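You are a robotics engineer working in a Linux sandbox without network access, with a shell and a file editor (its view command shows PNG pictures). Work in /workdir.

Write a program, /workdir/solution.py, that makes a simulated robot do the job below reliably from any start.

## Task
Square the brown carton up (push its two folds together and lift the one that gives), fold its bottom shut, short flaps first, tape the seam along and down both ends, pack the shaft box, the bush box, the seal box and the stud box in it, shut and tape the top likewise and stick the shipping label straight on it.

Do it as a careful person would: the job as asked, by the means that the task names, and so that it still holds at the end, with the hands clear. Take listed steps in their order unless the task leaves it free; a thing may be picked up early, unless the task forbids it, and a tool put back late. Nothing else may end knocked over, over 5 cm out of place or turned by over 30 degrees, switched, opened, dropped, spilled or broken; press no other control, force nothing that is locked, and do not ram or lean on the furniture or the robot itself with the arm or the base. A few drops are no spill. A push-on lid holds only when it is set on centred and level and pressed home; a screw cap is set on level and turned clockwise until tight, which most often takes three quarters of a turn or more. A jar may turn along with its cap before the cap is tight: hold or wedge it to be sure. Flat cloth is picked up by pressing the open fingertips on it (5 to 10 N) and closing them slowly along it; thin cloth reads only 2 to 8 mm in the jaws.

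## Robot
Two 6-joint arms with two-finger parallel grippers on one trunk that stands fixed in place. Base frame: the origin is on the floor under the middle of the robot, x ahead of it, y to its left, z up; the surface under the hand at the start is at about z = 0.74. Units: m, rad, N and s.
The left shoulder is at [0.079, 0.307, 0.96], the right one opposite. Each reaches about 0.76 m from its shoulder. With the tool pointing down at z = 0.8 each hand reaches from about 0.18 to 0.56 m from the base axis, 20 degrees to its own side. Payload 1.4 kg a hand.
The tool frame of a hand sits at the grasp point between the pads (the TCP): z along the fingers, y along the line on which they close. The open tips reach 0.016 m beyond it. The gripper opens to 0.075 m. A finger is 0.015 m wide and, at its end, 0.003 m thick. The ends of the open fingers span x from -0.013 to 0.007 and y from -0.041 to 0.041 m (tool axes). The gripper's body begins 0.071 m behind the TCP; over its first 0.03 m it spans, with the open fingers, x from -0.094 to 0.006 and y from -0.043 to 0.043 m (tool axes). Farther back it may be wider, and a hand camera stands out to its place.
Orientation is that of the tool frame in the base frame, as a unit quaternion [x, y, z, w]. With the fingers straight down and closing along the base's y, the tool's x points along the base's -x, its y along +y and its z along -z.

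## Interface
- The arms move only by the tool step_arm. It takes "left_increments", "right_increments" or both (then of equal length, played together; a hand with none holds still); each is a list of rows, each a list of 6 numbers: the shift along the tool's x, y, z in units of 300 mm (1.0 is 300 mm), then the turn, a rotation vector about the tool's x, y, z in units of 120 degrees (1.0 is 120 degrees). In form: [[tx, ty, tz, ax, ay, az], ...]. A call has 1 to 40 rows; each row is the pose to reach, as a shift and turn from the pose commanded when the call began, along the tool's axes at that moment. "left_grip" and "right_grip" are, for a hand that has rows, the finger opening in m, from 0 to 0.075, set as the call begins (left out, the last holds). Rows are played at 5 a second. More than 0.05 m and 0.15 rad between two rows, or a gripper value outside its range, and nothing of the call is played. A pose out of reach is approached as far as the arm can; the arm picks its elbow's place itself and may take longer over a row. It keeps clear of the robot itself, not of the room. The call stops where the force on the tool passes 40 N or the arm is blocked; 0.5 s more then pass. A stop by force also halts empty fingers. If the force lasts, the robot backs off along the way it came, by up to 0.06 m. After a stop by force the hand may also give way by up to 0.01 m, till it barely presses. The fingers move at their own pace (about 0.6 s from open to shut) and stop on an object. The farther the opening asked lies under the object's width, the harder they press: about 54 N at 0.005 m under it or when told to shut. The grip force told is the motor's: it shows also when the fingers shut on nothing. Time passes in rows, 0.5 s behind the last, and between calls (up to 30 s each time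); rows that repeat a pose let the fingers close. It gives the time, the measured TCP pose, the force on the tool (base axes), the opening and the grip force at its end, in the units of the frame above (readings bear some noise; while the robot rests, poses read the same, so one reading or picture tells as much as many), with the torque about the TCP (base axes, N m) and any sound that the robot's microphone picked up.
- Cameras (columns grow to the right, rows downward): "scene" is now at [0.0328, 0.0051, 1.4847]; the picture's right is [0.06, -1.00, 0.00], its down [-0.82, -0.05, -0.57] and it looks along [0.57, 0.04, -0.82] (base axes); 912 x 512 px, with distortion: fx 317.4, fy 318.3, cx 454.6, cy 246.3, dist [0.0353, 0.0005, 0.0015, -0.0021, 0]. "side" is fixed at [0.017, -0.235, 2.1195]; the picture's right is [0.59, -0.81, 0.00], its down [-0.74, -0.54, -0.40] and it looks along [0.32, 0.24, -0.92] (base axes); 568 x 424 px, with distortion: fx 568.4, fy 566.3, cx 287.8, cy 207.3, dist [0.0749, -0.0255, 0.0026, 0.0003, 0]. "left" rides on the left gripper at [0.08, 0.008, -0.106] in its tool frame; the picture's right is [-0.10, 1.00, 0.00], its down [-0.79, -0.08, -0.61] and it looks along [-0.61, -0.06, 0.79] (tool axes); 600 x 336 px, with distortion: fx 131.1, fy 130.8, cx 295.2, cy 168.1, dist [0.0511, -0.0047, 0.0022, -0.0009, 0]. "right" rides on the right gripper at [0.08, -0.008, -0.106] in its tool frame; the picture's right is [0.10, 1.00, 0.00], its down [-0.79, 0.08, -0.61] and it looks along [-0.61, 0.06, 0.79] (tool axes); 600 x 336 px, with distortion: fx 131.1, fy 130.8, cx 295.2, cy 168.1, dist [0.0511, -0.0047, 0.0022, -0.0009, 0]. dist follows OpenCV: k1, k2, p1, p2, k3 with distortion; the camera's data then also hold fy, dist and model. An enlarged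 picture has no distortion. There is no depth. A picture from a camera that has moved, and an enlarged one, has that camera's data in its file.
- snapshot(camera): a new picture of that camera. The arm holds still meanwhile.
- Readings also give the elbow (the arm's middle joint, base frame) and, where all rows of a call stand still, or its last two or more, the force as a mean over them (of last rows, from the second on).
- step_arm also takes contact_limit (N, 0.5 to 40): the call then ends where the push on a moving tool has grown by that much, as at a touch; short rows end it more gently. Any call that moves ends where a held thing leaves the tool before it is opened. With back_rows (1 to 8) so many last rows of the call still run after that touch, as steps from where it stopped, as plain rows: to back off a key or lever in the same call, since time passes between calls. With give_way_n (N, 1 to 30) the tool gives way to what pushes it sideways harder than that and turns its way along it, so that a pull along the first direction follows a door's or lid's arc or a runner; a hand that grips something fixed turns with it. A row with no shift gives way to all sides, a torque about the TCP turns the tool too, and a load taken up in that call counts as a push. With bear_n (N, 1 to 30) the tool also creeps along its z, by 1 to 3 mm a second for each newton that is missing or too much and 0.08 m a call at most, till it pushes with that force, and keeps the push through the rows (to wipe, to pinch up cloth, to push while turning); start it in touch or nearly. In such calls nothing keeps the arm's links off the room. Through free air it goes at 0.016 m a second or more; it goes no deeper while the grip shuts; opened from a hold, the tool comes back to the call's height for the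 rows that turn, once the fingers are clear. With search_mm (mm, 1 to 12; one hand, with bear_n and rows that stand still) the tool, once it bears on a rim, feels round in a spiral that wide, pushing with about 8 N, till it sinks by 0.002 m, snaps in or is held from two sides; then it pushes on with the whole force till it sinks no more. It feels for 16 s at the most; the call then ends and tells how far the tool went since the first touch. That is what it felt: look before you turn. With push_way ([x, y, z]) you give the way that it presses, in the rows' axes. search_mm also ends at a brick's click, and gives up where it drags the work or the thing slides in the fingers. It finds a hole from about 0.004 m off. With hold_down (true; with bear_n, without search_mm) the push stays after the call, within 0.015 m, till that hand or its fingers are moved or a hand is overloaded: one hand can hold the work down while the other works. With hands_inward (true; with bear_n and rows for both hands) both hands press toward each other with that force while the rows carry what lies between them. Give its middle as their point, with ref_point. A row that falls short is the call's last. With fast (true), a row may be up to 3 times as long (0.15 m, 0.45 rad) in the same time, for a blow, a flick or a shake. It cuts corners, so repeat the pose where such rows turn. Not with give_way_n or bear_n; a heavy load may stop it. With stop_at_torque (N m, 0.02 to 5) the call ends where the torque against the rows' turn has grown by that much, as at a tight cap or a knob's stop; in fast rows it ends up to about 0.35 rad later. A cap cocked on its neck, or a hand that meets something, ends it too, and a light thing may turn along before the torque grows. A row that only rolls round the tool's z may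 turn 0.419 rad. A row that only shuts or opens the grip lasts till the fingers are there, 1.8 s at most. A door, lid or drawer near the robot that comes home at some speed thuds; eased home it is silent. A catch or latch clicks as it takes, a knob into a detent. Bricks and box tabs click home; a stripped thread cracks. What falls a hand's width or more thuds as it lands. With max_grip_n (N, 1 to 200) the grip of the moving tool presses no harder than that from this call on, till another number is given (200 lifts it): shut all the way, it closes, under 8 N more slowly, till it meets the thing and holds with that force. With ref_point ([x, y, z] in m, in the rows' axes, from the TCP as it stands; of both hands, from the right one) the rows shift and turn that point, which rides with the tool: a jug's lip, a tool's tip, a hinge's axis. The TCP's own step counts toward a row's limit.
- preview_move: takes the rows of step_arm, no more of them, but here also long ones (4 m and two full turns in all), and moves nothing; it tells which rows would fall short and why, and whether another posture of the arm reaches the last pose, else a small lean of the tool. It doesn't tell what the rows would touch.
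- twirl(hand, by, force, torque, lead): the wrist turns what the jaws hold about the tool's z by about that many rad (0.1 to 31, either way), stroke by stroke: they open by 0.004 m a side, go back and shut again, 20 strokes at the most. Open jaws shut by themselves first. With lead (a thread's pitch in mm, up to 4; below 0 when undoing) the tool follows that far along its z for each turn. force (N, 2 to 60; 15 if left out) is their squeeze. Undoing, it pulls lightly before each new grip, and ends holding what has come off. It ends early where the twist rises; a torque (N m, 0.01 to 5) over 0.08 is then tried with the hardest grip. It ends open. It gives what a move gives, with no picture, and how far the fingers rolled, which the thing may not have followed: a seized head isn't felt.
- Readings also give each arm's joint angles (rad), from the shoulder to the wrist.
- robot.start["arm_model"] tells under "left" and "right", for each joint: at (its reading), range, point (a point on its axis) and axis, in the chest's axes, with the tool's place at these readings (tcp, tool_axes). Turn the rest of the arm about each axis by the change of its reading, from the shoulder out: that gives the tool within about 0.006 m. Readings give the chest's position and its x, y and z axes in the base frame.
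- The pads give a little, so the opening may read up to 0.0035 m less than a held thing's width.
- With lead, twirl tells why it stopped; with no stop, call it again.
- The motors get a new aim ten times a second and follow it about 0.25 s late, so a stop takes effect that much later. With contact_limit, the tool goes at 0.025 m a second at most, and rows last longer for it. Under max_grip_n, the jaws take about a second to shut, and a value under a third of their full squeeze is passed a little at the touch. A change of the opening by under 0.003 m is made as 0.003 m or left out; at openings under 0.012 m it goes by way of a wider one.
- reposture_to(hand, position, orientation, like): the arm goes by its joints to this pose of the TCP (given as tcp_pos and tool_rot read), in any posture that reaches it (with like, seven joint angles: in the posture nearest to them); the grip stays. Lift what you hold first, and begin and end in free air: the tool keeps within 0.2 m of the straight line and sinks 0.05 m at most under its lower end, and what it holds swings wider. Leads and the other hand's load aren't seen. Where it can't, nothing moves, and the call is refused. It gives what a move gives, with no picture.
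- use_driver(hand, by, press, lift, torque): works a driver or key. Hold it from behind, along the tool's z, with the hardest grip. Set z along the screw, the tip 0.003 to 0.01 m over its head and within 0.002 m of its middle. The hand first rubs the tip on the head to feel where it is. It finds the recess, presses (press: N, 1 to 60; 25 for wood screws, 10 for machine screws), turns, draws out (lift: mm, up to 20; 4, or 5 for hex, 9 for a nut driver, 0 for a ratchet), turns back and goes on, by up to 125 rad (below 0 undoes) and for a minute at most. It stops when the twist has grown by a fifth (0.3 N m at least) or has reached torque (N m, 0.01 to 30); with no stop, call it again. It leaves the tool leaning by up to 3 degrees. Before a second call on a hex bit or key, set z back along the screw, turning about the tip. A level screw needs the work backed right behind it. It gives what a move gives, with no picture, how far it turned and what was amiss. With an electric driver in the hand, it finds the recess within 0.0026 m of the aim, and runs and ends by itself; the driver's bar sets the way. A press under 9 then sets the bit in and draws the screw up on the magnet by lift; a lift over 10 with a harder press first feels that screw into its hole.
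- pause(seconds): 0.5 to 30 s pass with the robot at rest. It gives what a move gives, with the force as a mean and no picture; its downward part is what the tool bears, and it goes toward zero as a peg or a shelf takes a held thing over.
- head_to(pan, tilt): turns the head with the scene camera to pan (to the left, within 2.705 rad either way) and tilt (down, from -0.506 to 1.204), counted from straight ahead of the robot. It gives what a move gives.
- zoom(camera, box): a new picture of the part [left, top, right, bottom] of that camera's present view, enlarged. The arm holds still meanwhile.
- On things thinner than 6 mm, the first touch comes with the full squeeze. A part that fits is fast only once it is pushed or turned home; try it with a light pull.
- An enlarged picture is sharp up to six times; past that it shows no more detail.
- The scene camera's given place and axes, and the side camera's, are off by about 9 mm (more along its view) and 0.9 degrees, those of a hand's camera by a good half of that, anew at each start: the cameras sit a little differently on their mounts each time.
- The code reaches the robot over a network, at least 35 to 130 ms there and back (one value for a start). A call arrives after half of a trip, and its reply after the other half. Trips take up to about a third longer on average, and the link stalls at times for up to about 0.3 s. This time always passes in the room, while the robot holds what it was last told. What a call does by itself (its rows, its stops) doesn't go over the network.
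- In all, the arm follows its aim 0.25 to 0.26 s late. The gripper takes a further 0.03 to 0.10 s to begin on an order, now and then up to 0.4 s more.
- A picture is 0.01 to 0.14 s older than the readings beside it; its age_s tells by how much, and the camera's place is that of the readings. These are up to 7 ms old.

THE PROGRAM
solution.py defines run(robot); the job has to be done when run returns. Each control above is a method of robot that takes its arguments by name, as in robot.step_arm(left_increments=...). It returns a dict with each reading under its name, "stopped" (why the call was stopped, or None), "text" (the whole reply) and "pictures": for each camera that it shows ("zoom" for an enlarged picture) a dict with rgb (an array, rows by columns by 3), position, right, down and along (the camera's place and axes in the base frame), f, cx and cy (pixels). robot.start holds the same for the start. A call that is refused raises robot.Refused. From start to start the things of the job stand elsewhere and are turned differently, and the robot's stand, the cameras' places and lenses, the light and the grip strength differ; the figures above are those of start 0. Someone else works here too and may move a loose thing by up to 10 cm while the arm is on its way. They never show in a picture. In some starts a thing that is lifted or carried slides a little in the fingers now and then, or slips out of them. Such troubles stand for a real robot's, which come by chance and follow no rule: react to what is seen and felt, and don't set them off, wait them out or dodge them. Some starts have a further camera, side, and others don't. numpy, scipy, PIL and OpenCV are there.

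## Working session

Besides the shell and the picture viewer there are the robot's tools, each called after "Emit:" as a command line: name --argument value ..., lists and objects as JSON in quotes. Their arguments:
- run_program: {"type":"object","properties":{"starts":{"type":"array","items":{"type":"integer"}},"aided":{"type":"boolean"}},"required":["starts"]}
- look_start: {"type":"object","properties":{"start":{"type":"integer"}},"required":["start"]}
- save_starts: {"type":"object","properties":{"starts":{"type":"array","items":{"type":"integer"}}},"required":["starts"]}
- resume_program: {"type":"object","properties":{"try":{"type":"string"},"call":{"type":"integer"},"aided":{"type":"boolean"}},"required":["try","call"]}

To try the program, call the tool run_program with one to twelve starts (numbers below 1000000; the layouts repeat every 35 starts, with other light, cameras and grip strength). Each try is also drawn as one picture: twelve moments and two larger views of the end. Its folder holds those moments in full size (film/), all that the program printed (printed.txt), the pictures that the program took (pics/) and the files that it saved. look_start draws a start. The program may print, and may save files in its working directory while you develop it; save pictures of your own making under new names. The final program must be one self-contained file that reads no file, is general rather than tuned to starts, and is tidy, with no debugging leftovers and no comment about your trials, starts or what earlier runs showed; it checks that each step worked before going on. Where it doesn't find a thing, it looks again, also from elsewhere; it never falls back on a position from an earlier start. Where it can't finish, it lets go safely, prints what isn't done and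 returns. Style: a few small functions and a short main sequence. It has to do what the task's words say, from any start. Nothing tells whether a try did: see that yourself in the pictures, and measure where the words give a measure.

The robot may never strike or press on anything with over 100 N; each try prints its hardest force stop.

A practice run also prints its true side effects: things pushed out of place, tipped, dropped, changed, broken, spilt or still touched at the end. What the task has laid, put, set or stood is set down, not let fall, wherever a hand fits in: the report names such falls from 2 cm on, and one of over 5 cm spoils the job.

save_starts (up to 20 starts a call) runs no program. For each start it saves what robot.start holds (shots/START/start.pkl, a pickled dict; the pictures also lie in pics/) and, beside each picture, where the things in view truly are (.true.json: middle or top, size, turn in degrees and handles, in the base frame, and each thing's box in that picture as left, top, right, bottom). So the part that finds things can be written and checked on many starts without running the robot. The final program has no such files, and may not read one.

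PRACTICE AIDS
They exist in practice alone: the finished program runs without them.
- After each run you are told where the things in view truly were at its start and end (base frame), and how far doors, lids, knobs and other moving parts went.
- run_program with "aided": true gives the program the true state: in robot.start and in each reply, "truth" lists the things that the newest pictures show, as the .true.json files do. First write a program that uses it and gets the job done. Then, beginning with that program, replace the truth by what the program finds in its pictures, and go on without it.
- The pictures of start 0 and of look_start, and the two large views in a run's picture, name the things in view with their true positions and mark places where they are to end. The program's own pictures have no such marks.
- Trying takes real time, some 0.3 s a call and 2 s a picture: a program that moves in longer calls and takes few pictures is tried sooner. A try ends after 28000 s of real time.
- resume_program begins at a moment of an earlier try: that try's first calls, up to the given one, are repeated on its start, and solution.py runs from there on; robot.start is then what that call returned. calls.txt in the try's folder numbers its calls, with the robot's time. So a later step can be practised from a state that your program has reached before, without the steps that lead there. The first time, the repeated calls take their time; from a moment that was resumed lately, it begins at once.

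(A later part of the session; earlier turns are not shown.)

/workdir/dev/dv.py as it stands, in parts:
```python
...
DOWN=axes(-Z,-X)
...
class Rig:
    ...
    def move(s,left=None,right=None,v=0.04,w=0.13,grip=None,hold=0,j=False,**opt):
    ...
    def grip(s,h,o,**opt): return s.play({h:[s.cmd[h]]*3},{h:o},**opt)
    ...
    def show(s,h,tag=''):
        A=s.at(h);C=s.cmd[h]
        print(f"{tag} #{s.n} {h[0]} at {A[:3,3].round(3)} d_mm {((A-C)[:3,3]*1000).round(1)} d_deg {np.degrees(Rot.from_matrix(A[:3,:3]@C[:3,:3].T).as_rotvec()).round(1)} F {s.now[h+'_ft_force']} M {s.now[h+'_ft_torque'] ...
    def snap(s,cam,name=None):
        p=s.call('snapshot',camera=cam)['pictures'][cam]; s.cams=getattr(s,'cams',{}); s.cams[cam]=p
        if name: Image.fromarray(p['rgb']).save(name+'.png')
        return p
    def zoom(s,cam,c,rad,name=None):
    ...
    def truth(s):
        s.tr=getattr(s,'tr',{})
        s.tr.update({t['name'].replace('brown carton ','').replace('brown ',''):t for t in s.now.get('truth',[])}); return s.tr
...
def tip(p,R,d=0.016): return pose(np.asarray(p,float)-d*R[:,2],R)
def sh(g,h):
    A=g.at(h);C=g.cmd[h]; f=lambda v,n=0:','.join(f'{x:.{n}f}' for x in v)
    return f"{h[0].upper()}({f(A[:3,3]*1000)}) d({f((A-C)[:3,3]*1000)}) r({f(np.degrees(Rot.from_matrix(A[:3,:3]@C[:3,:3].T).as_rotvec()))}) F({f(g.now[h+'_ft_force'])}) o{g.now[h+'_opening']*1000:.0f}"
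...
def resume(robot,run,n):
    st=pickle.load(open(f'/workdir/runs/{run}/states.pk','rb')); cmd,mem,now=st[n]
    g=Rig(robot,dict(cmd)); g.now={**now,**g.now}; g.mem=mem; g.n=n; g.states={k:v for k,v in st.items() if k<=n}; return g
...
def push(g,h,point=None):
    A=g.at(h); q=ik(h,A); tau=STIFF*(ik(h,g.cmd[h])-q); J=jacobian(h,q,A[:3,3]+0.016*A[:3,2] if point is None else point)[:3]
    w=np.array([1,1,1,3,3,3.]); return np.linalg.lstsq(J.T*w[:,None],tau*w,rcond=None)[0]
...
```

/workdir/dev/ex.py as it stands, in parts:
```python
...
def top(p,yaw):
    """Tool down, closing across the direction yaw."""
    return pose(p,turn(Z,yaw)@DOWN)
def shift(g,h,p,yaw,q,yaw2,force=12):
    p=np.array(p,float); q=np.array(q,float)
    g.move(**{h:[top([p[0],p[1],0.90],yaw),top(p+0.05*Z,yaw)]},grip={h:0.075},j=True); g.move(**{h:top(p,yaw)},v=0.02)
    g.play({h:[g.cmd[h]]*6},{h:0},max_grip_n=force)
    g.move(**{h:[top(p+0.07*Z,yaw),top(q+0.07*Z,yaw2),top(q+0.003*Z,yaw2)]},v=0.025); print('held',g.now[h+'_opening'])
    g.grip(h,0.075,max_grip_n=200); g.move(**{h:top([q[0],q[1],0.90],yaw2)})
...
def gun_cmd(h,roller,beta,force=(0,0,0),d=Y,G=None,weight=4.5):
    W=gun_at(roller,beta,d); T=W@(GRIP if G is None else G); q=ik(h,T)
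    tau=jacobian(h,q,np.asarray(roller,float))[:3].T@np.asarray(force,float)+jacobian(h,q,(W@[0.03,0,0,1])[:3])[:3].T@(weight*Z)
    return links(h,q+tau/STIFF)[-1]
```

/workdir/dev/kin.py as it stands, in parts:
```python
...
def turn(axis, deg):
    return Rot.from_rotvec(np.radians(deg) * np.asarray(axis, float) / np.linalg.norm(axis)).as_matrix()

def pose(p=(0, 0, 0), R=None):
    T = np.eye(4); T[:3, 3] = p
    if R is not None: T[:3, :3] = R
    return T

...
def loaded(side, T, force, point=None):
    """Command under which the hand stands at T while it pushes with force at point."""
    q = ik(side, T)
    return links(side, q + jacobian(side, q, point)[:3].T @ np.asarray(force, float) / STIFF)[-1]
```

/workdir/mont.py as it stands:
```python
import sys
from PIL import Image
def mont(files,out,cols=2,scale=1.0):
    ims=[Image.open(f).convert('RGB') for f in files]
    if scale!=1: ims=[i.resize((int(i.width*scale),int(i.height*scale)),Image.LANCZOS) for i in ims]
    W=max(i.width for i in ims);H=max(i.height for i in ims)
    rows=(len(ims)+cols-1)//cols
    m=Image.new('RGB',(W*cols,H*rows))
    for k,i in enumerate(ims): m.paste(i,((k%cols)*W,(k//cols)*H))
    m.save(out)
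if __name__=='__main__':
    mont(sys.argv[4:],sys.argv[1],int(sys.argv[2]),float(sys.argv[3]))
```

```bash
cd /workdir && cat > solution.py <<'EOF'
import sys; sys.path.insert(0,'/workdir/dev')
from ex import *
def gun(g):
    g.snap('scene'); return [{k:v for k,v in t.items() if k not in('box','foot_top_z')} for t in g.now['truth'] if 'tape' in t['name']]
def run(robot):
    g=Rig(robot); t=g.truth()['red tape gun']
    h=np.array([*t['centre'][:2],0.765])+turn(Z,t['yaw'])@[-0.05,-0.0168,0]; q=np.array([0.46,-0.26,0.765])
    shift(g,'right',h,t['yaw'],q,-90,200); print(gun(g))
    g.move(right=[top(q+0.12*Z,0),top(q+0.12*Z,90),top(q+0.05*Z,90)]); g.move(right=top(q,90),v=0.02); g.grip('right',0)
    g.move(right=top(q+0.2*Z,90),v=0.02); g.show('right'); print(gun(g))
    p=np.array([0.44,-0.08,0.766]); P=np.array([0.38,0.26,0.751]); RL=turn(X,-30)@DOWN
    g.move(right=gun_cmd('right',p+0.1*Z,0),left=tip(P+0.05*Z,RL),grip={'left':0},j=True)
    g.move(right=gun_cmd('right',p+0.02*Z,0),left=loaded('left',tip(P,RL),-10*Z,P),v=0.015); print('SAVE',g.n,gun(g)); g.zoom('scene',p+0.05*Z,0.15,'a')
    for i,(dy,dz,F) in enumerate(((0,0,2),(0,0,5),(0.03,0,5),(0.06,0,5),(0.12,0,5),(0.12,0.03,0),(0.15,0.05,0))):
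        r=g.move(right=gun_cmd('right',p+[0,dy,dz],0,-F*Z),v=0.01); print(dy,dz,F,push(g,'right',p+[0,dy,dz]).round(1),gun(g),[v for k,v in r.items() if 'sound' in k])
        if i in(2,4,6): g.zoom('scene',p+[0,0.05,0.03],0.13,'b%d'%i)
    print(r['text'][-600:])
    g.end()
EOF
```

```text
(no output)
```

Emit:
run_program --starts '[31]' --aided true

```text
start 31: the program ran to its end; ended at 46 s after 33 calls; force stops 0; side effects: spares carton left is still touched; sp gun is still touched; picture: runs/043_start31/film.png
truly, at the start (base frame, m): brown carton middle [0.357, 0.168, 0.742], turned -90.0 degrees; shaft box middle [0.648, 0.315, 0.765], turned 13.0 degrees; brown carton inside top [0.313, 0.167, 0.828], turned -90.0 degrees; bush box middle [0.5, 0.406, 0.757], turned 10.0 degrees; seal box middle [0.57, 0.203, 0.753], turned 54.0 degrees; stud box middle [0.367, 0.39, 0.754], turned -4.0 degrees; shipping label middle [0.3, -0.462, 0.815], turned -118.0 degrees; brown carton back bottom flap middle [0.265, -0.003, 0.752], turned to 0.0 degrees (shut 90.0, open 0.0); brown carton back wall middle [0.359, -0.002, 0.752], turned to 178.0 degrees (shut 90.0, open 0.0); brown carton left bottom flap middle [0.267, 0.202, 0.749], turned to 0.0 degrees (shut 90.0, open 0.0); brown carton left wall middle [0.357, 0.203, 0.749], turned to 2.0 degrees (shut 90.0, open 0.0); brown carton back top flap middle [0.452, -0.001, 0.752], turned to 0.0 degrees (shut 90.0, open 0.0); brown carton front bottom flap middle [0.264, 0.167, 0.742], turned to 0.0 degrees (shut 90.0, open 0.0); brown carton left top flap middle [0.447, 0.204, 0.749], turned to 0.0 degrees (shut 90.0, open 0.0); brown carton front top flap middle [0.451, 0.168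, 0.742], turned to 0.0 degrees (shut 90.0, open 0.0); red tape gun middle [0.48, -0.273, 0.769], turned 5.0 degrees
truly, at the end (base frame, m): brown carton middle [0.357, 0.168, 0.742], turned -90.0 degrees; shaft box middle [0.648, 0.315, 0.765], turned 13.0 degrees; brown carton inside top [0.313, 0.167, 0.828], turned -90.0 degrees; bush box middle [0.5, 0.406, 0.757], turned 10.0 degrees; seal box middle [0.57, 0.203, 0.753], turned 54.0 degrees; stud box middle [0.367, 0.39, 0.754], turned -4.0 degrees; shipping label middle [0.3, -0.462, 0.815], turned -118.0 degrees; red tape gun middle [0.45, 0.016, 0.948], turned -88.0 degrees; brown carton left wall middle [0.357, 0.203, 0.749], turned to 2.0 degrees (shut 90.0, open 0.0); brown carton left top flap middle [0.447, 0.203, 0.749], turned to 0.0 degrees (shut 90.0, open 0.0); brown carton front top flap middle [0.451, 0.168, 0.742], turned to 0.0 degrees (shut 90.0, open 0.0); brown carton left bottom flap middle [0.267, 0.202, 0.749], turned to 0.0 degrees (shut 90.0, open 0.0); brown carton front bottom flap middle [0.264, 0.167, 0.742], turned to -0.0 degrees (shut 90.0, open 0.0); brown carton back top flap middle [0.452, -0.002, 0.751], turned to 0.4 degrees (shut 90.0, open 0.0); brown carton back wall middle [0.359, -0.002, 0.752], turned to 178.0 degrees (shut 90.0, open 0.0); brown carton back bottom flap middle [0.265, -0.003, 0.752], turned to 0.0 degrees (shut 90.0, open 0.0)
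truly, parts that move: brown carton back bottom flap turns from 90 (shut) to 0 (open) degrees: 0 at the start, 0 to 0 on the way, 0 at the end; brown carton back wall turns from 90 (shut) to 0 (open) degrees: 178 at the start, 178 to 178 on the way, 178 at the end; brown carton left bottom flap turns from 90 (shut) to 0 (open) degrees: 0 at the start, 0 to 0 on the way, 0 at the end; brown carton left wall turns from 90 (shut) to 0 (open) degrees: 2 at the start, 2 to 2 on the way, 2 at the end; brown carton back top flap turns from 90 (shut) to 0 (open) degrees: 0 at the start, 0 to 0.5 on the way, 0.4 at the end; brown carton front bottom flap turns from 90 (shut) to 0 (open) degrees: 0 at the start, 0 to 0 on the way, -0 at the end; brown carton left top flap turns from 90 (shut) to 0 (open) degrees: 0 at the start, 0 to 0 on the way, 0 at the end; brown carton front top flap turns from 90 (shut) to 0 (open) degrees: 0 at the start, 0 to 0 on the way, 0 at the end
held 0.0217
[{'name': 'red tape gun', 'centre': [0.475, -0.317, 0.769], 'size': [0.307, 0.125, 0.058], 'yaw': -90.0, 'tilt': 0, 'handles': [[0.458, -0.223, 0.769]]}]
 #11 r at [ 0.458 -0.256  0.951] d_mm [ -1.8   4.5 -13.9] d_deg [ 1.7  2.  -0.1] F [-3.7, -0.2, -5.9] M [0.29, 0.0, -0.02] o 0.0217 g 53.3
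[{'name': 'red tape gun', 'centre': [0.476, -0.31, 0.95], 'size': [0.307, 0.125, 0.058], 'yaw': -90.0, 'tilt': 4, 'handles': [[0.46, -0.217, 0.956]]}]
SAVE 14 [{'name': 'red tape gun', 'centre': [0.447, -0.132, 0.918], 'size': [0.307, 0.125, 0.058], 'yaw': -105.0, 'tilt': 89, 'handles': [[0.448, -0.112, 1.01]]}]
0 0 2 [ 0.1 -0.3  0.3] [{'name': 'red tape gun', 'centre': [0.451, -0.13, 0.907], 'size': [0.307, 0.125, 0.058], 'yaw': -26.0, 'tilt': 91, 'handles': [[0.449, -0.112, 1.001]]}] []
0 0 5 [ 0.6 -0.4 -2.9] [{'name': 'red tape gun', 'centre': [0.451, -0.13, 0.907], 'size': [0.307, 0.125, 0.058], 'yaw': -23.0, 'tilt': 91, 'handles': [[0.449, -0.112, 1.001]]}] []
0.03 0 5 [ 0.7  0.1 -3.3] [{'name': 'red tape gun', 'centre': [0.451, -0.104, 0.908], 'size': [0.307, 0.125, 0.058], 'yaw': -26.0, 'tilt': 91, 'handles': [[0.449, -0.086, 1.001]]}] []
0.06 0 5 [-0.5 -0.  -2.5] [{'name': 'red tape gun', 'centre': [0.452, -0.076, 0.907], 'size': [0.307, 0.125, 0.058], 'yaw': -24.0, 'tilt': 91, 'handles': [[0.45, -0.058, 1.001]]}] []
0.12 0 5 [-0.5  0.2 -2.8] [{'name': 'red tape gun', 'centre': [0.454, -0.017, 0.908], 'size': [0.307, 0.125, 0.058], 'yaw': -44.0, 'tilt': 91, 'handles': [[0.452, 0.002, 1.001]]}] []
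0.12 0.03 0 [-1.7 -0.8  5.1] [{'name': 'red tape gun', 'centre': [0.45, -0.016, 0.924], 'size': [0.307, 0.125, 0.058], 'yaw': -94.0, 'tilt': 90, 'handles': [[0.45, 0.005, 1.017]]}] []
0.15 0.05 0 [-0.5 -0.6  3.8] [{'name': 'red tape gun', 'centre': [0.45, 0.016, 0.948], 'size': [0.307, 0.125, 0.058], 'yaw': -88.0, 'tilt': 90, 'handles': [[0.45, 0.037, 1.04]]}] []
ngles: [-0.143, 0.714, 0.0, 1.876, 0.625, 1.115, -0.178]
left_elbow: [0.251, 0.328, 1.16]
right_tcp_pos: [0.4442, 0.0372, 1.0119]
right_tool_rot: [0.005, 0.703, 0.008, 0.711]
right_ft_force: [-2.3, -3.1, -3.3]
right_ft_torque: [0.18, -0.07, 0.06]
right_opening: 0.0217
right_gripper_force: 53.3
right_joint angles: [0.997, 0.403, 0.0, 2.046, -0.901, 2.564, 0.0]
right_elbow: [0.1271, -0.1961, 1.2031]
right joints allow a turn about the tool's z of: [1.92, -1.92]
chest position: [-0.0001, -0.0001, 0.9601]
chest axes: [[1.0, 0.0, 0.0], [0.0, 1.0, 0.0], [0.0, 0.0, 1.0]]
head pan, tilt: [-0.213, 1.1]
```

```bash
cd /workdir && d=runs/043_start31; python3 mont.py v/a.png 2 0.75 $d/a.png $d/b2.png $d/b4.png $d/b6.png
```

```text
(no output)
```

View /workdir/v/a.png

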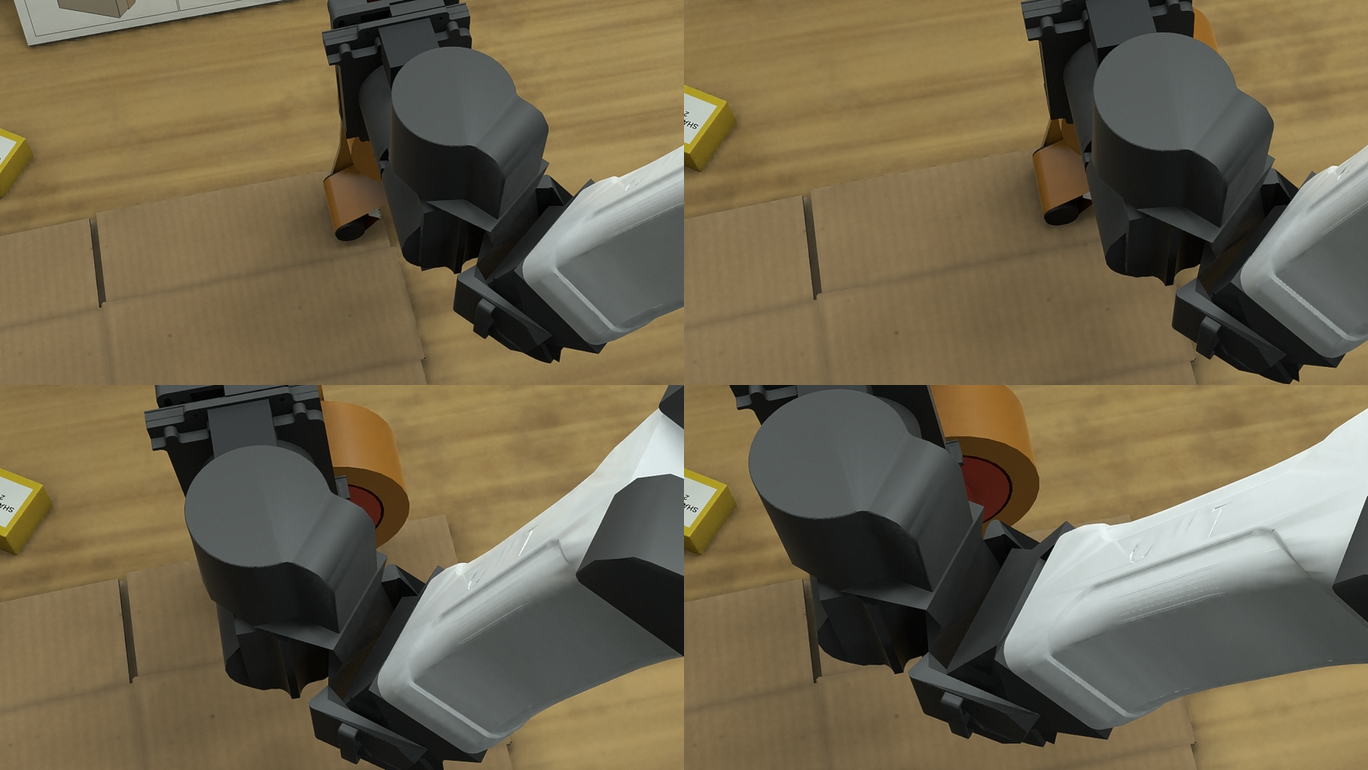

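```bash
cd /workdir && cat > solution.py <<'EOF'
import sys; sys.path.insert(0,'/workdir/dev')
from ex import *
def run(robot):
    g=resume(robot,'043_start31',14); g.snap('scene')
    p=np.array([0.42,-0.07,0.766]); 
    g.zoom('left',p,0.07,'a')
    for i,(dy,dz,F) in enumerate(((0,0.02,0),(0,0,5),(0,0,10),(0.03,0,10),(0.06,0,10),(0.12,0,10),(0.12,0.03,0),(0.15,0.06,0))):
        r=g.move(right=gun_cmd('right',p+[0,dy,dz],0,-F*Z),v=0.01); print(dy,dz,F,push(g,'right',p+[0,dy,dz]).round(1),sh(g,'right'),[v for k,v in r.items() if 'sound' in k])
        if i in(2,5,7): g.zoom('left',p+[0,dy/2,0.0],0.07,'b%d'%i)
    g.zoom('side',p+[0,0.06,0],0.12,'c'); g.zoom('scene',p+[0,0.06,0],0.12,'d')
    g.end()
EOF
```

```text
(no output)
```

Emit:
resume_program --try "043_start31" --call 14 --aided true

```text
start 31: the program ran to its end; ended at 48 s after 20 calls; force stops 0; side effects: spares carton left is still touched; sp gun is still touched; picture: runs/044_start31/film.png
truly, at the start (base frame, m): brown carton middle [0.357, 0.168, 0.742], turned -90.0 degrees; shaft box middle [0.648, 0.315, 0.765], turned 13.0 degrees; brown carton inside top [0.313, 0.167, 0.828], turned -90.0 degrees; bush box middle [0.5, 0.406, 0.757], turned 10.0 degrees; seal box middle [0.57, 0.203, 0.753], turned 54.0 degrees; stud box middle [0.367, 0.39, 0.754], turned -4.0 degrees; shipping label middle [0.3, -0.462, 0.815], turned -118.0 degrees; brown carton back bottom flap middle [0.265, -0.003, 0.752], turned to 0.0 degrees (shut 90.0, open 0.0); brown carton back wall middle [0.359, -0.002, 0.752], turned to 178.0 degrees (shut 90.0, open 0.0); brown carton left bottom flap middle [0.267, 0.202, 0.749], turned to 0.0 degrees (shut 90.0, open 0.0); brown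 carton left wall middle [0.357, 0.203, 0.749], turned to 2.0 degrees (shut 90.0, open 0.0); brown carton back top flap middle [0.452, -0.001, 0.752], turned to 0.0 degrees (shut 90.0, open 0.0); brown carton front bottom flap middle [0.264, 0.167, 0.742], turned to 0.0 degrees (shut 90.0, open 0.0); brown carton left top flap middle [0.447, 0.204, 0.749], turned to 0.0 degrees (shut 90.0, open 0.0); brown carton front top flap middle [0.451, 0.168, 0.742], turned to 0.0 degrees (shut 90.0, open 0.0); red tape gun middle [0.48, -0.273, 0.769], turned 5.0 degrees
truly, at the end (base frame, m): brown carton middle [0.357, 0.168, 0.742], turned -90.0 degrees; shaft box middle [0.648, 0.315, 0.765], turned 13.0 degrees; brown carton inside top [0.313, 0.167, 0.828], turned -90.0 degrees; bush box middle [0.5, 0.406, 0.757], turned 10.0 degrees; seal box middle [0.57, 0.203, 0.753], turned 54.0 degrees; stud box middle [0.367, 0.39, 0.754], turned -4.0 degrees; shipping label middle [0.3, -0.462, 0.815], turned -118.0 degrees; red tape gun middle [0.43, 0.026, 0.953], turned -90.0 degrees; brown carton left wall middle [0.357, 0.203, 0.749], turned to 2.0 degrees (shut 90.0, open 0.0); brown carton left top flap middle [0.447, 0.203, 0.749], turned to 0.0 degrees (shut 90.0, open 0.0); brown carton front top flap middle [0.451, 0.168, 0.742], turned to 0.0 degrees (shut 90.0, open 0.0); brown carton left bottom flap middle [0.267, 0.202, 0.749], turned to 0.0 degrees (shut 90.0, open 0.0); brown carton front bottom flap middle [0.264, 0.167, 0.742], turned to -0.0 degrees (shut 90.0, open 0.0); brown carton back top flap middle [0.452, -0.002, 0.751], turned to 0.4 degrees (shut 90.0, open 0.0); brown carton back wall middle [0.359, -0.002, 0.752], turned to 178.0 degrees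 (shut 90.0, open 0.0); brown carton back bottom flap middle [0.265, -0.003, 0.752], turned to 0.0 degrees (shut 90.0, open 0.0)
truly, parts that move: brown carton back bottom flap turns from 90 (shut) to 0 (open) degrees: 0 at the start, 0 to 0 on the way, 0 at the end; brown carton back wall turns from 90 (shut) to 0 (open) degrees: 178 at the start, 178 to 178 on the way, 178 at the end; brown carton left bottom flap turns from 90 (shut) to 0 (open) degrees: 0 at the start, 0 to 0 on the way, 0 at the end; brown carton left wall turns from 90 (shut) to 0 (open) degrees: 2 at the start, 2 to 2 on the way, 2 at the end; brown carton back top flap turns from 90 (shut) to 0 (open) degrees: 0 at the start, 0 to 0.4 on the way, 0.4 at the end; brown carton front bottom flap turns from 90 (shut) to 0 (open) degrees: 0 at the start, 0 to 0 on the way, -0 at the end; brown carton left top flap turns from 90 (shut) to 0 (open) degrees: 0 at the start, 0 to 0 on the way, 0 at the end; brown carton front top flap turns from 90 (shut) to 0 (open) degrees: 0 at the start, 0 to 0 on the way, 0 at the end
0 0.02 0 [-4.1 -1.5  7.7] R(426,-102,977) d(-3,-3,-30) r(-4,4,0) F(1,-1,-3) o22 []
0 0 5 [ 0.7  0.  -3.3] R(427,-102,970) d(4,4,21) r(4,-3,-0) F(-2,-1,6) o22 []
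0 0 10 [ 1.4 -0.1 -8.5] R(426,-101,968) d(13,15,54) r(11,-9,-0) F(-0,-1,10) o22 []
0.03 0 10 [ 0.2  0.7 -8.3] R(426,-77,968) d(13,10,53) r(11,-9,-1) F(-2,-5,9) o22 []
0.06 0 10 [ 0.3  1.  -8.7] R(427,-47,968) d(12,10,53) r(11,-8,-1) F(-1,-4,9) o22 []
0.12 0 10 [-0.2  1.  -8.5] R(427,12,968) d(11,10,53) r(12,-7,-1) F(-1,-2,11) o22 []
0.12 0.03 0 [-1.8 -1.1  5.9] R(424,17,985) d(-3,-4,-30) r(-5,3,-0) F(2,3,-7) o22 []
0.15 0.06 0 [-1.8 -1.1  5.2] R(425,47,1018) d(-1,-3,-28) r(-4,3,0) F(-0,-2,-5) o22 []
```

```bash
cd /workdir && d=runs/044_start31; python3 mont.py v/a.png 2 0.7 $d/a.png $d/b2.png $d/b5.png $d/b7.png $(ls $d/c.png $d/d.png)
```

```text
(no output)
```

View /workdir/v/a.png

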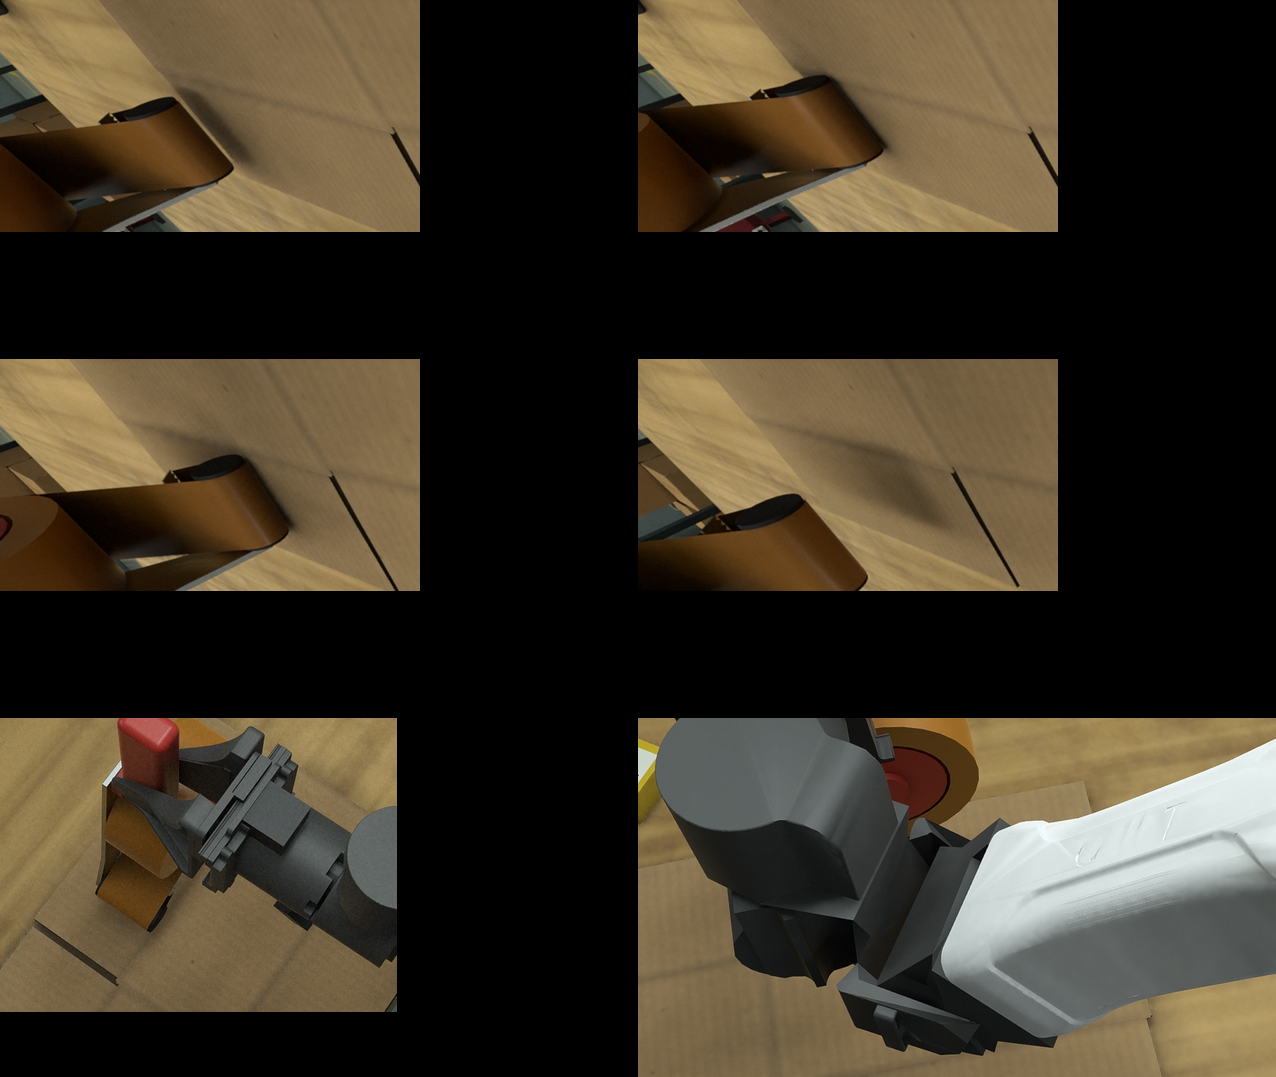

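```bash
cd /workdir && cat > solution.py <<'EOF'
import sys; sys.path.insert(0,'/workdir/dev')
from ex import *
CAM=np.array([0.08,-0.008,-0.106])
def run(robot):
    g=Rig(robot); t=g.truth()['red tape gun']
    h=np.array([*t['centre'][:2],0.765])+turn(Z,t['yaw'])@[-0.05,-0.0168,0]; q=np.array([0.40,-0.25,0.765])
    shift(g,'right',h,t['yaw'],q,-70,200); g.snap('scene'); t=g.truth()['red tape gun']; W=pose(t['centre'],turn(Z,t['yaw']))
    r=(W@[0.135,-0.04,0.02,1])[:3]; print(r)
    g.move(right=top(r+[0.085,0,0.04],0),j=True); g.zoom('right',r,0.04,'a')
    r2=(W@[0.135,-0.04,0.0,1])[:3]
    g.move(right=[top(r+[0.085,0,0.08],0),top(r+[0.0,0,0.08],0),top(r+[0.0,0,0.04],0)],j=True); g.zoom('right',r2,0.04,'b')
    g.move(right=top([0.3,-0.35,0.95],0),j=True); g.snap('scene'); g.zoom('scene',r2,0.06,'c'); g.zoom('scene',[0.74,0.08,0.80],0.1,'d');g.zoom('scene',[0.74,-0.05,0.85],0.1,'e')
    g.end()
EOF
```

```text
(no output)
```

Emit:
run_program --starts '[31]' --aided true

```text
start 31: the program crashed; ended at 15 s after 7 calls; force stops 0; side effects: none; picture: runs/045_start31/film.png
truly, at the start (base frame, m): brown carton middle [0.357, 0.168, 0.742], turned -90.0 degrees; shaft box middle [0.648, 0.315, 0.765], turned 13.0 degrees; brown carton inside top [0.313, 0.167, 0.828], turned -90.0 degrees; bush box middle [0.5, 0.406, 0.757], turned 10.0 degrees; seal box middle [0.57, 0.203, 0.753], turned 54.0 degrees; stud box middle [0.367, 0.39, 0.754], turned -4.0 degrees; shipping label middle [0.3, -0.462, 0.815], turned -118.0 degrees; brown carton back bottom flap middle [0.265, -0.003, 0.752], turned to 0.0 degrees (shut 90.0, open 0.0); brown carton back wall middle [0.359, -0.002, 0.752], turned to 178.0 degrees (shut 90.0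, open 0.0); brown carton left bottom flap middle [0.267, 0.202, 0.749], turned to 0.0 degrees (shut 90.0, open 0.0); brown carton left wall middle [0.357, 0.203, 0.749], turned to 2.0 degrees (shut 90.0, open 0.0); brown carton back top flap middle [0.452, -0.001, 0.752], turned to 0.0 degrees (shut 90.0, open 0.0); brown carton front bottom flap middle [0.264, 0.167, 0.742], turned to 0.0 degrees (shut 90.0, open 0.0); brown carton left top flap middle [0.447, 0.204, 0.749], turned to 0.0 degrees (shut 90.0, open 0.0); brown carton front top flap middle [0.451, 0.168, 0.742], turned to 0.0 degrees (shut 90.0, open 0.0); red tape gun middle [0.48, -0.273, 0.769], turned 5.0 degrees
truly, at the end (base frame, m): brown carton middle [0.357, 0.168, 0.742], turned -90.0 degrees; shaft box middle [0.648, 0.315, 0.765], turned 13.0 degrees; brown carton inside top [0.313, 0.167, 0.828], turned -90.0 degrees; bush box middle [0.5, 0.406, 0.757], turned 10.0 degrees; seal box middle [0.57, 0.203, 0.753], turned 54.0 degrees; stud box middle [0.367, 0.39, 0.754], turned -4.0 degrees; shipping label middle [0.3, -0.462, 0.815], turned -118.0 degrees; red tape gun middle [0.433, -0.297, 0.769], turned -70.0 degrees; brown carton right wall middle [0.359, -0.037, 0.745], turned to 2.0 degrees (shut 90.0, open 0.0); label feeder middle [0.323, -0.474, 0.777], turned -118.0 degrees; brown carton right top flap middle [0.449, -0.037, 0.745], turned to -0.0 degrees (shut 90.0, open 0.0); brown carton left bottom flap middle [0.267, 0.202, 0.749], turned to 0.0 degrees (shut 90.0, open 0.0); brown carton left wall middle [0.357, 0.203, 0.749], turned to 2.0 degrees (shut 90.0, open 0.0); brown carton back wall middle [0.359, -0.002, 0.752], turned to 178.0 degrees (shut 90.0, open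 0.0); brown carton back top flap middle [0.452, -0.001, 0.752], turned to 0.0 degrees (shut 90.0, open 0.0); brown carton front bottom flap middle [0.264, 0.167, 0.742], turned to 0.0 degrees (shut 90.0, open 0.0)
truly, parts that move: brown carton back bottom flap turns from 90 (shut) to 0 (open) degrees: 0 at the start, 0 to 0 on the way, 0 at the end; brown carton back wall turns from 90 (shut) to 0 (open) degrees: 178 at the start, 178 to 178 on the way, 178 at the end; brown carton left bottom flap turns from 90 (shut) to 0 (open) degrees: 0 at the start, 0 to 0 on the way, 0 at the end; brown carton left wall turns from 90 (shut) to 0 (open) degrees: 2 at the start, 2 to 2 on the way, 2 at the end; brown carton back top flap turns from 90 (shut) to 0 (open) degrees: 0 at the start, 0 to 0 on the way, 0 at the end; brown carton front bottom flap turns from 90 (shut) to 0 (open) degrees: 0 at the start, 0 to 0 on the way, 0 at the end; brown carton left top flap turns from 90 (shut) to 0 (open) degrees: 0 at the start, 0 to 0 on the way, 0 at the end; brown carton front top flap turns from 90 (shut) to 0 (open) degrees: 0 at the start, 0 to 0 on the way, 0 at the end
held 0.0217
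[ 0.4416 -0.4375  0.789 ]
Traceback (most recent call last):
  File "solution.py", line 9, in run
    g.move(right=top(r+[0.085,0,0.04],0),j=True); g.zoom('right',r,0.04,'a')
    ~~~~~~^^^^^^^^^^^^^^^^^^^^^^^^^^^^^^^^^^^^^^
  File "/workdir/dev/dv.py", line 51, in move
    a,b=ik(h,cur[h]),ik(h,nxt[h]); paths[h]+=[links(h,a+(b-a)*(i+1)/n)[-1] for i in range(n)]
                                                         ~^~
TypeError: unsupported operand type(s) for -: 'NoneType' and 'float'
```

```bash
cd /workdir && d=runs/045_start31; python3 mont.py v/a.png 2 0.8 $d/a.png $d/b.png $d/c.png $d/d.png $d/e.png
```

```text
Traceback (most recent call last):
  File "/workdir/mont.py", line 12, in <module>
    mont(sys.argv[4:],sys.argv[1],int(sys.argv[2]),float(sys.argv[3]))
    ~~~~^^^^^^^^^^^^^^^^^^^^^^^^^^^^^^^^^^^^^^^^^^^^^^^^^^^^^^^^^^^^^^
  File "/workdir/mont.py", line 4, in mont
    ims=[Image.open(f).convert('RGB') for f in files]
         ~~~~~~~~~~^^^
FileNotFoundError: [Errno 2] No such file or directory: 'runs/045_start31/a.png'
```

View /workdir/v/a.png

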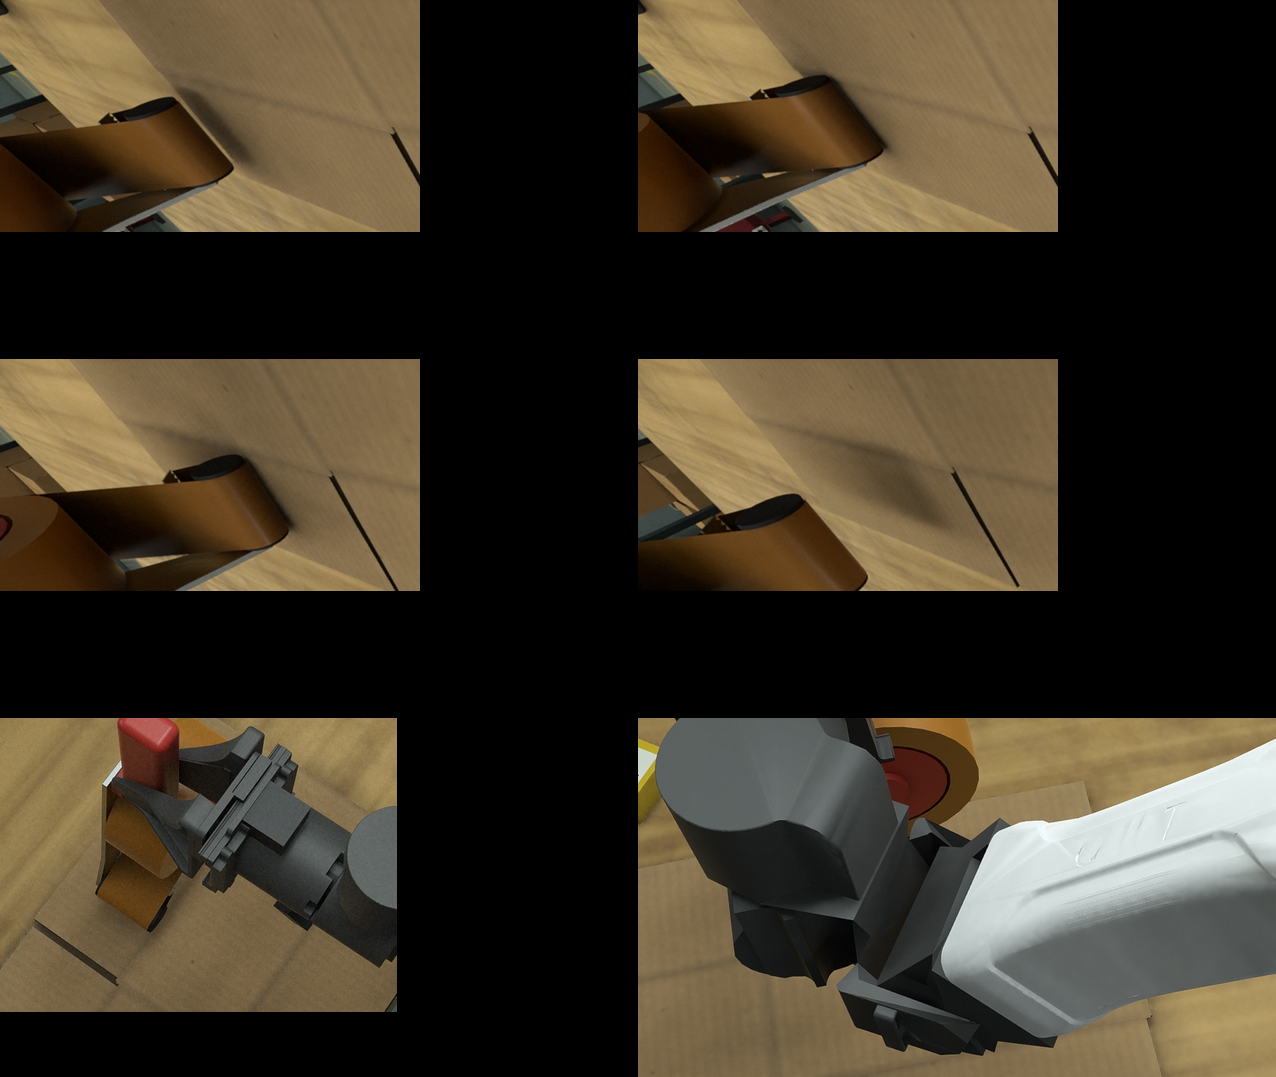

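```bash
cd /workdir && cat > solution.py <<'EOF'
import sys; sys.path.insert(0,'/workdir/dev')
from ex import *
def run(robot):
    g=resume(robot,'045_start31',7); g.snap('scene'); t=g.truth()['red tape gun']; W=pose(t['centre'],turn(Z,t['yaw']))
    r=(W@[0.135,-0.04,0.02,1])[:3]; r2=r-0.02*Z
    g.move(right=[top(r+[0,0.085,0.1],90),top(r+[0,0.085,0.04],90)],j=True); g.zoom('right',r,0.04,'a')
    g.move(right=[top(r+[0,0.085,0.08],90),top(r+[0.0,0,0.08],0),top(r+[0.0,0,0.04],0)],j=True); g.zoom('right',r2,0.04,'b')
    g.move(right=top([0.3,-0.45,0.95],0),j=True); g.snap('scene'); g.zoom('scene',[0.74,0.08,0.80],0.1,'d');g.zoom('scene',[0.74,-0.05,0.85],0.1,'e')
    g.end()
EOF
```

```text
(no output)
```

Emit:
resume_program --try "045_start31" --call 6 --aided true

```text
start 31: the program crashed; ended at 14 s after 0 calls; force stops 0; side effects: none; picture: runs/046_start31/film.png
truly, at the start (base frame, m): brown carton middle [0.357, 0.168, 0.742], turned -90.0 degrees; shaft box middle [0.648, 0.315, 0.765], turned 13.0 degrees; brown carton inside top [0.313, 0.167, 0.828], turned -90.0 degrees; bush box middle [0.5, 0.406, 0.757], turned 10.0 degrees; seal box middle [0.57, 0.203, 0.753], turned 54.0 degrees; stud box middle [0.367, 0.39, 0.754], turned -4.0 degrees; shipping label middle [0.3, -0.462, 0.815], turned -118.0 degrees; brown carton back bottom flap middle [0.265, -0.003, 0.752], turned to 0.0 degrees (shut 90.0, open 0.0); brown carton back wall middle [0.359, -0.002, 0.752], turned to 178.0 degrees (shut 90.0, open 0.0); brown carton left bottom flap middle [0.267, 0.202, 0.749], turned to 0.0 degrees (shut 90.0, open 0.0); brown carton left wall middle [0.357, 0.203, 0.749], turned to 2.0 degrees (shut 90.0, open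 0.0); brown carton back top flap middle [0.452, -0.001, 0.752], turned to 0.0 degrees (shut 90.0, open 0.0); brown carton front bottom flap middle [0.264, 0.167, 0.742], turned to 0.0 degrees (shut 90.0, open 0.0); brown carton left top flap middle [0.447, 0.204, 0.749], turned to 0.0 degrees (shut 90.0, open 0.0); brown carton front top flap middle [0.451, 0.168, 0.742], turned to 0.0 degrees (shut 90.0, open 0.0); red tape gun middle [0.48, -0.273, 0.769], turned 5.0 degrees
truly, at the end (base frame, m): brown carton middle [0.357, 0.168, 0.742], turned -90.0 degrees; shaft box middle [0.648, 0.315, 0.765], turned 13.0 degrees; brown carton inside top [0.313, 0.167, 0.828], turned -90.0 degrees; bush box middle [0.5, 0.406, 0.757], turned 10.0 degrees; seal box middle [0.57, 0.203, 0.753], turned 54.0 degrees; stud box middle [0.367, 0.39, 0.754], turned -4.0 degrees; shipping label middle [0.3, -0.462, 0.815], turned -118.0 degrees; red tape gun middle [0.433, -0.297, 0.769], turned -70.0 degrees; brown carton right wall middle [0.359, -0.037, 0.745], turned to 2.0 degrees (shut 90.0, open 0.0); label feeder middle [0.323, -0.474, 0.777], turned -118.0 degrees; brown carton right top flap middle [0.449, -0.037, 0.745], turned to -0.0 degrees (shut 90.0, open 0.0); brown carton left bottom flap middle [0.267, 0.202, 0.749], turned to 0.0 degrees (shut 90.0, open 0.0); brown carton left wall middle [0.357, 0.203, 0.749], turned to 2.0 degrees (shut 90.0, open 0.0); brown carton back wall middle [0.359, -0.002, 0.752], turned to 178.0 degrees (shut 90.0, open 0.0); brown carton back top flap middle [0.452, -0.001, 0.752], turned to 0.0 degrees (shut 90.0, open 0.0); brown carton front bottom flap middle [0.264, 0.167, 0.742], turned to 0.0 degrees (shut 90.0, open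 0.0)
truly, parts that move: brown carton back bottom flap turns from 90 (shut) to 0 (open) degrees: 0 at the start, 0 to 0 on the way, 0 at the end; brown carton back wall turns from 90 (shut) to 0 (open) degrees: 178 at the start, 178 to 178 on the way, 178 at the end; brown carton left bottom flap turns from 90 (shut) to 0 (open) degrees: 0 at the start, 0 to 0 on the way, 0 at the end; brown carton left wall turns from 90 (shut) to 0 (open) degrees: 2 at the start, 2 to 2 on the way, 2 at the end; brown carton back top flap turns from 90 (shut) to 0 (open) degrees: 0 at the start, 0 to 0 on the way, 0 at the end; brown carton front bottom flap turns from 90 (shut) to 0 (open) degrees: 0 at the start, 0 to 0 on the way, 0 at the end; brown carton left top flap turns from 90 (shut) to 0 (open) degrees: 0 at the start, 0 to 0 on the way, 0 at the end; brown carton front top flap turns from 90 (shut) to 0 (open) degrees: 0 at the start, 0 to 0 on the way, 0 at the end
Traceback (most recent call last):
  File "solution.py", line 4, in run
    g=resume(robot,'045_start31',7); g.snap('scene'); t=g.truth()['red tape gun']; W=pose(t['centre'],turn(Z,t['yaw']))
  File "/workdir/dev/dv.py", line 101, in resume
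    st=pickle.load(open(f'/workdir/runs/{run}/states.pk','rb')); cmd,mem,now=st[n]
                                                                             ~~^^^
KeyError: 7
```

```bash
cd /workdir && d=runs/046_start31; rm v/a.png; python3 mont.py v/a.png 2 0.8 $d/a.png $d/b.png $d/d.png $d/e.png
```

```text
Traceback (most recent call last):
  File "/workdir/mont.py", line 12, in <module>
    mont(sys.argv[4:],sys.argv[1],int(sys.argv[2]),float(sys.argv[3]))
    ~~~~^^^^^^^^^^^^^^^^^^^^^^^^^^^^^^^^^^^^^^^^^^^^^^^^^^^^^^^^^^^^^^
  File "/workdir/mont.py", line 4, in mont
    ims=[Image.open(f).convert('RGB') for f in files]
         ~~~~~~~~~~^^^
FileNotFoundError: [Errno 2] No such file or directory: 'runs/046_start31/a.png'
```

View /workdir/v/a.png

```text
The path /workdir/v/a.png does not exist. Please provide a valid path.
```

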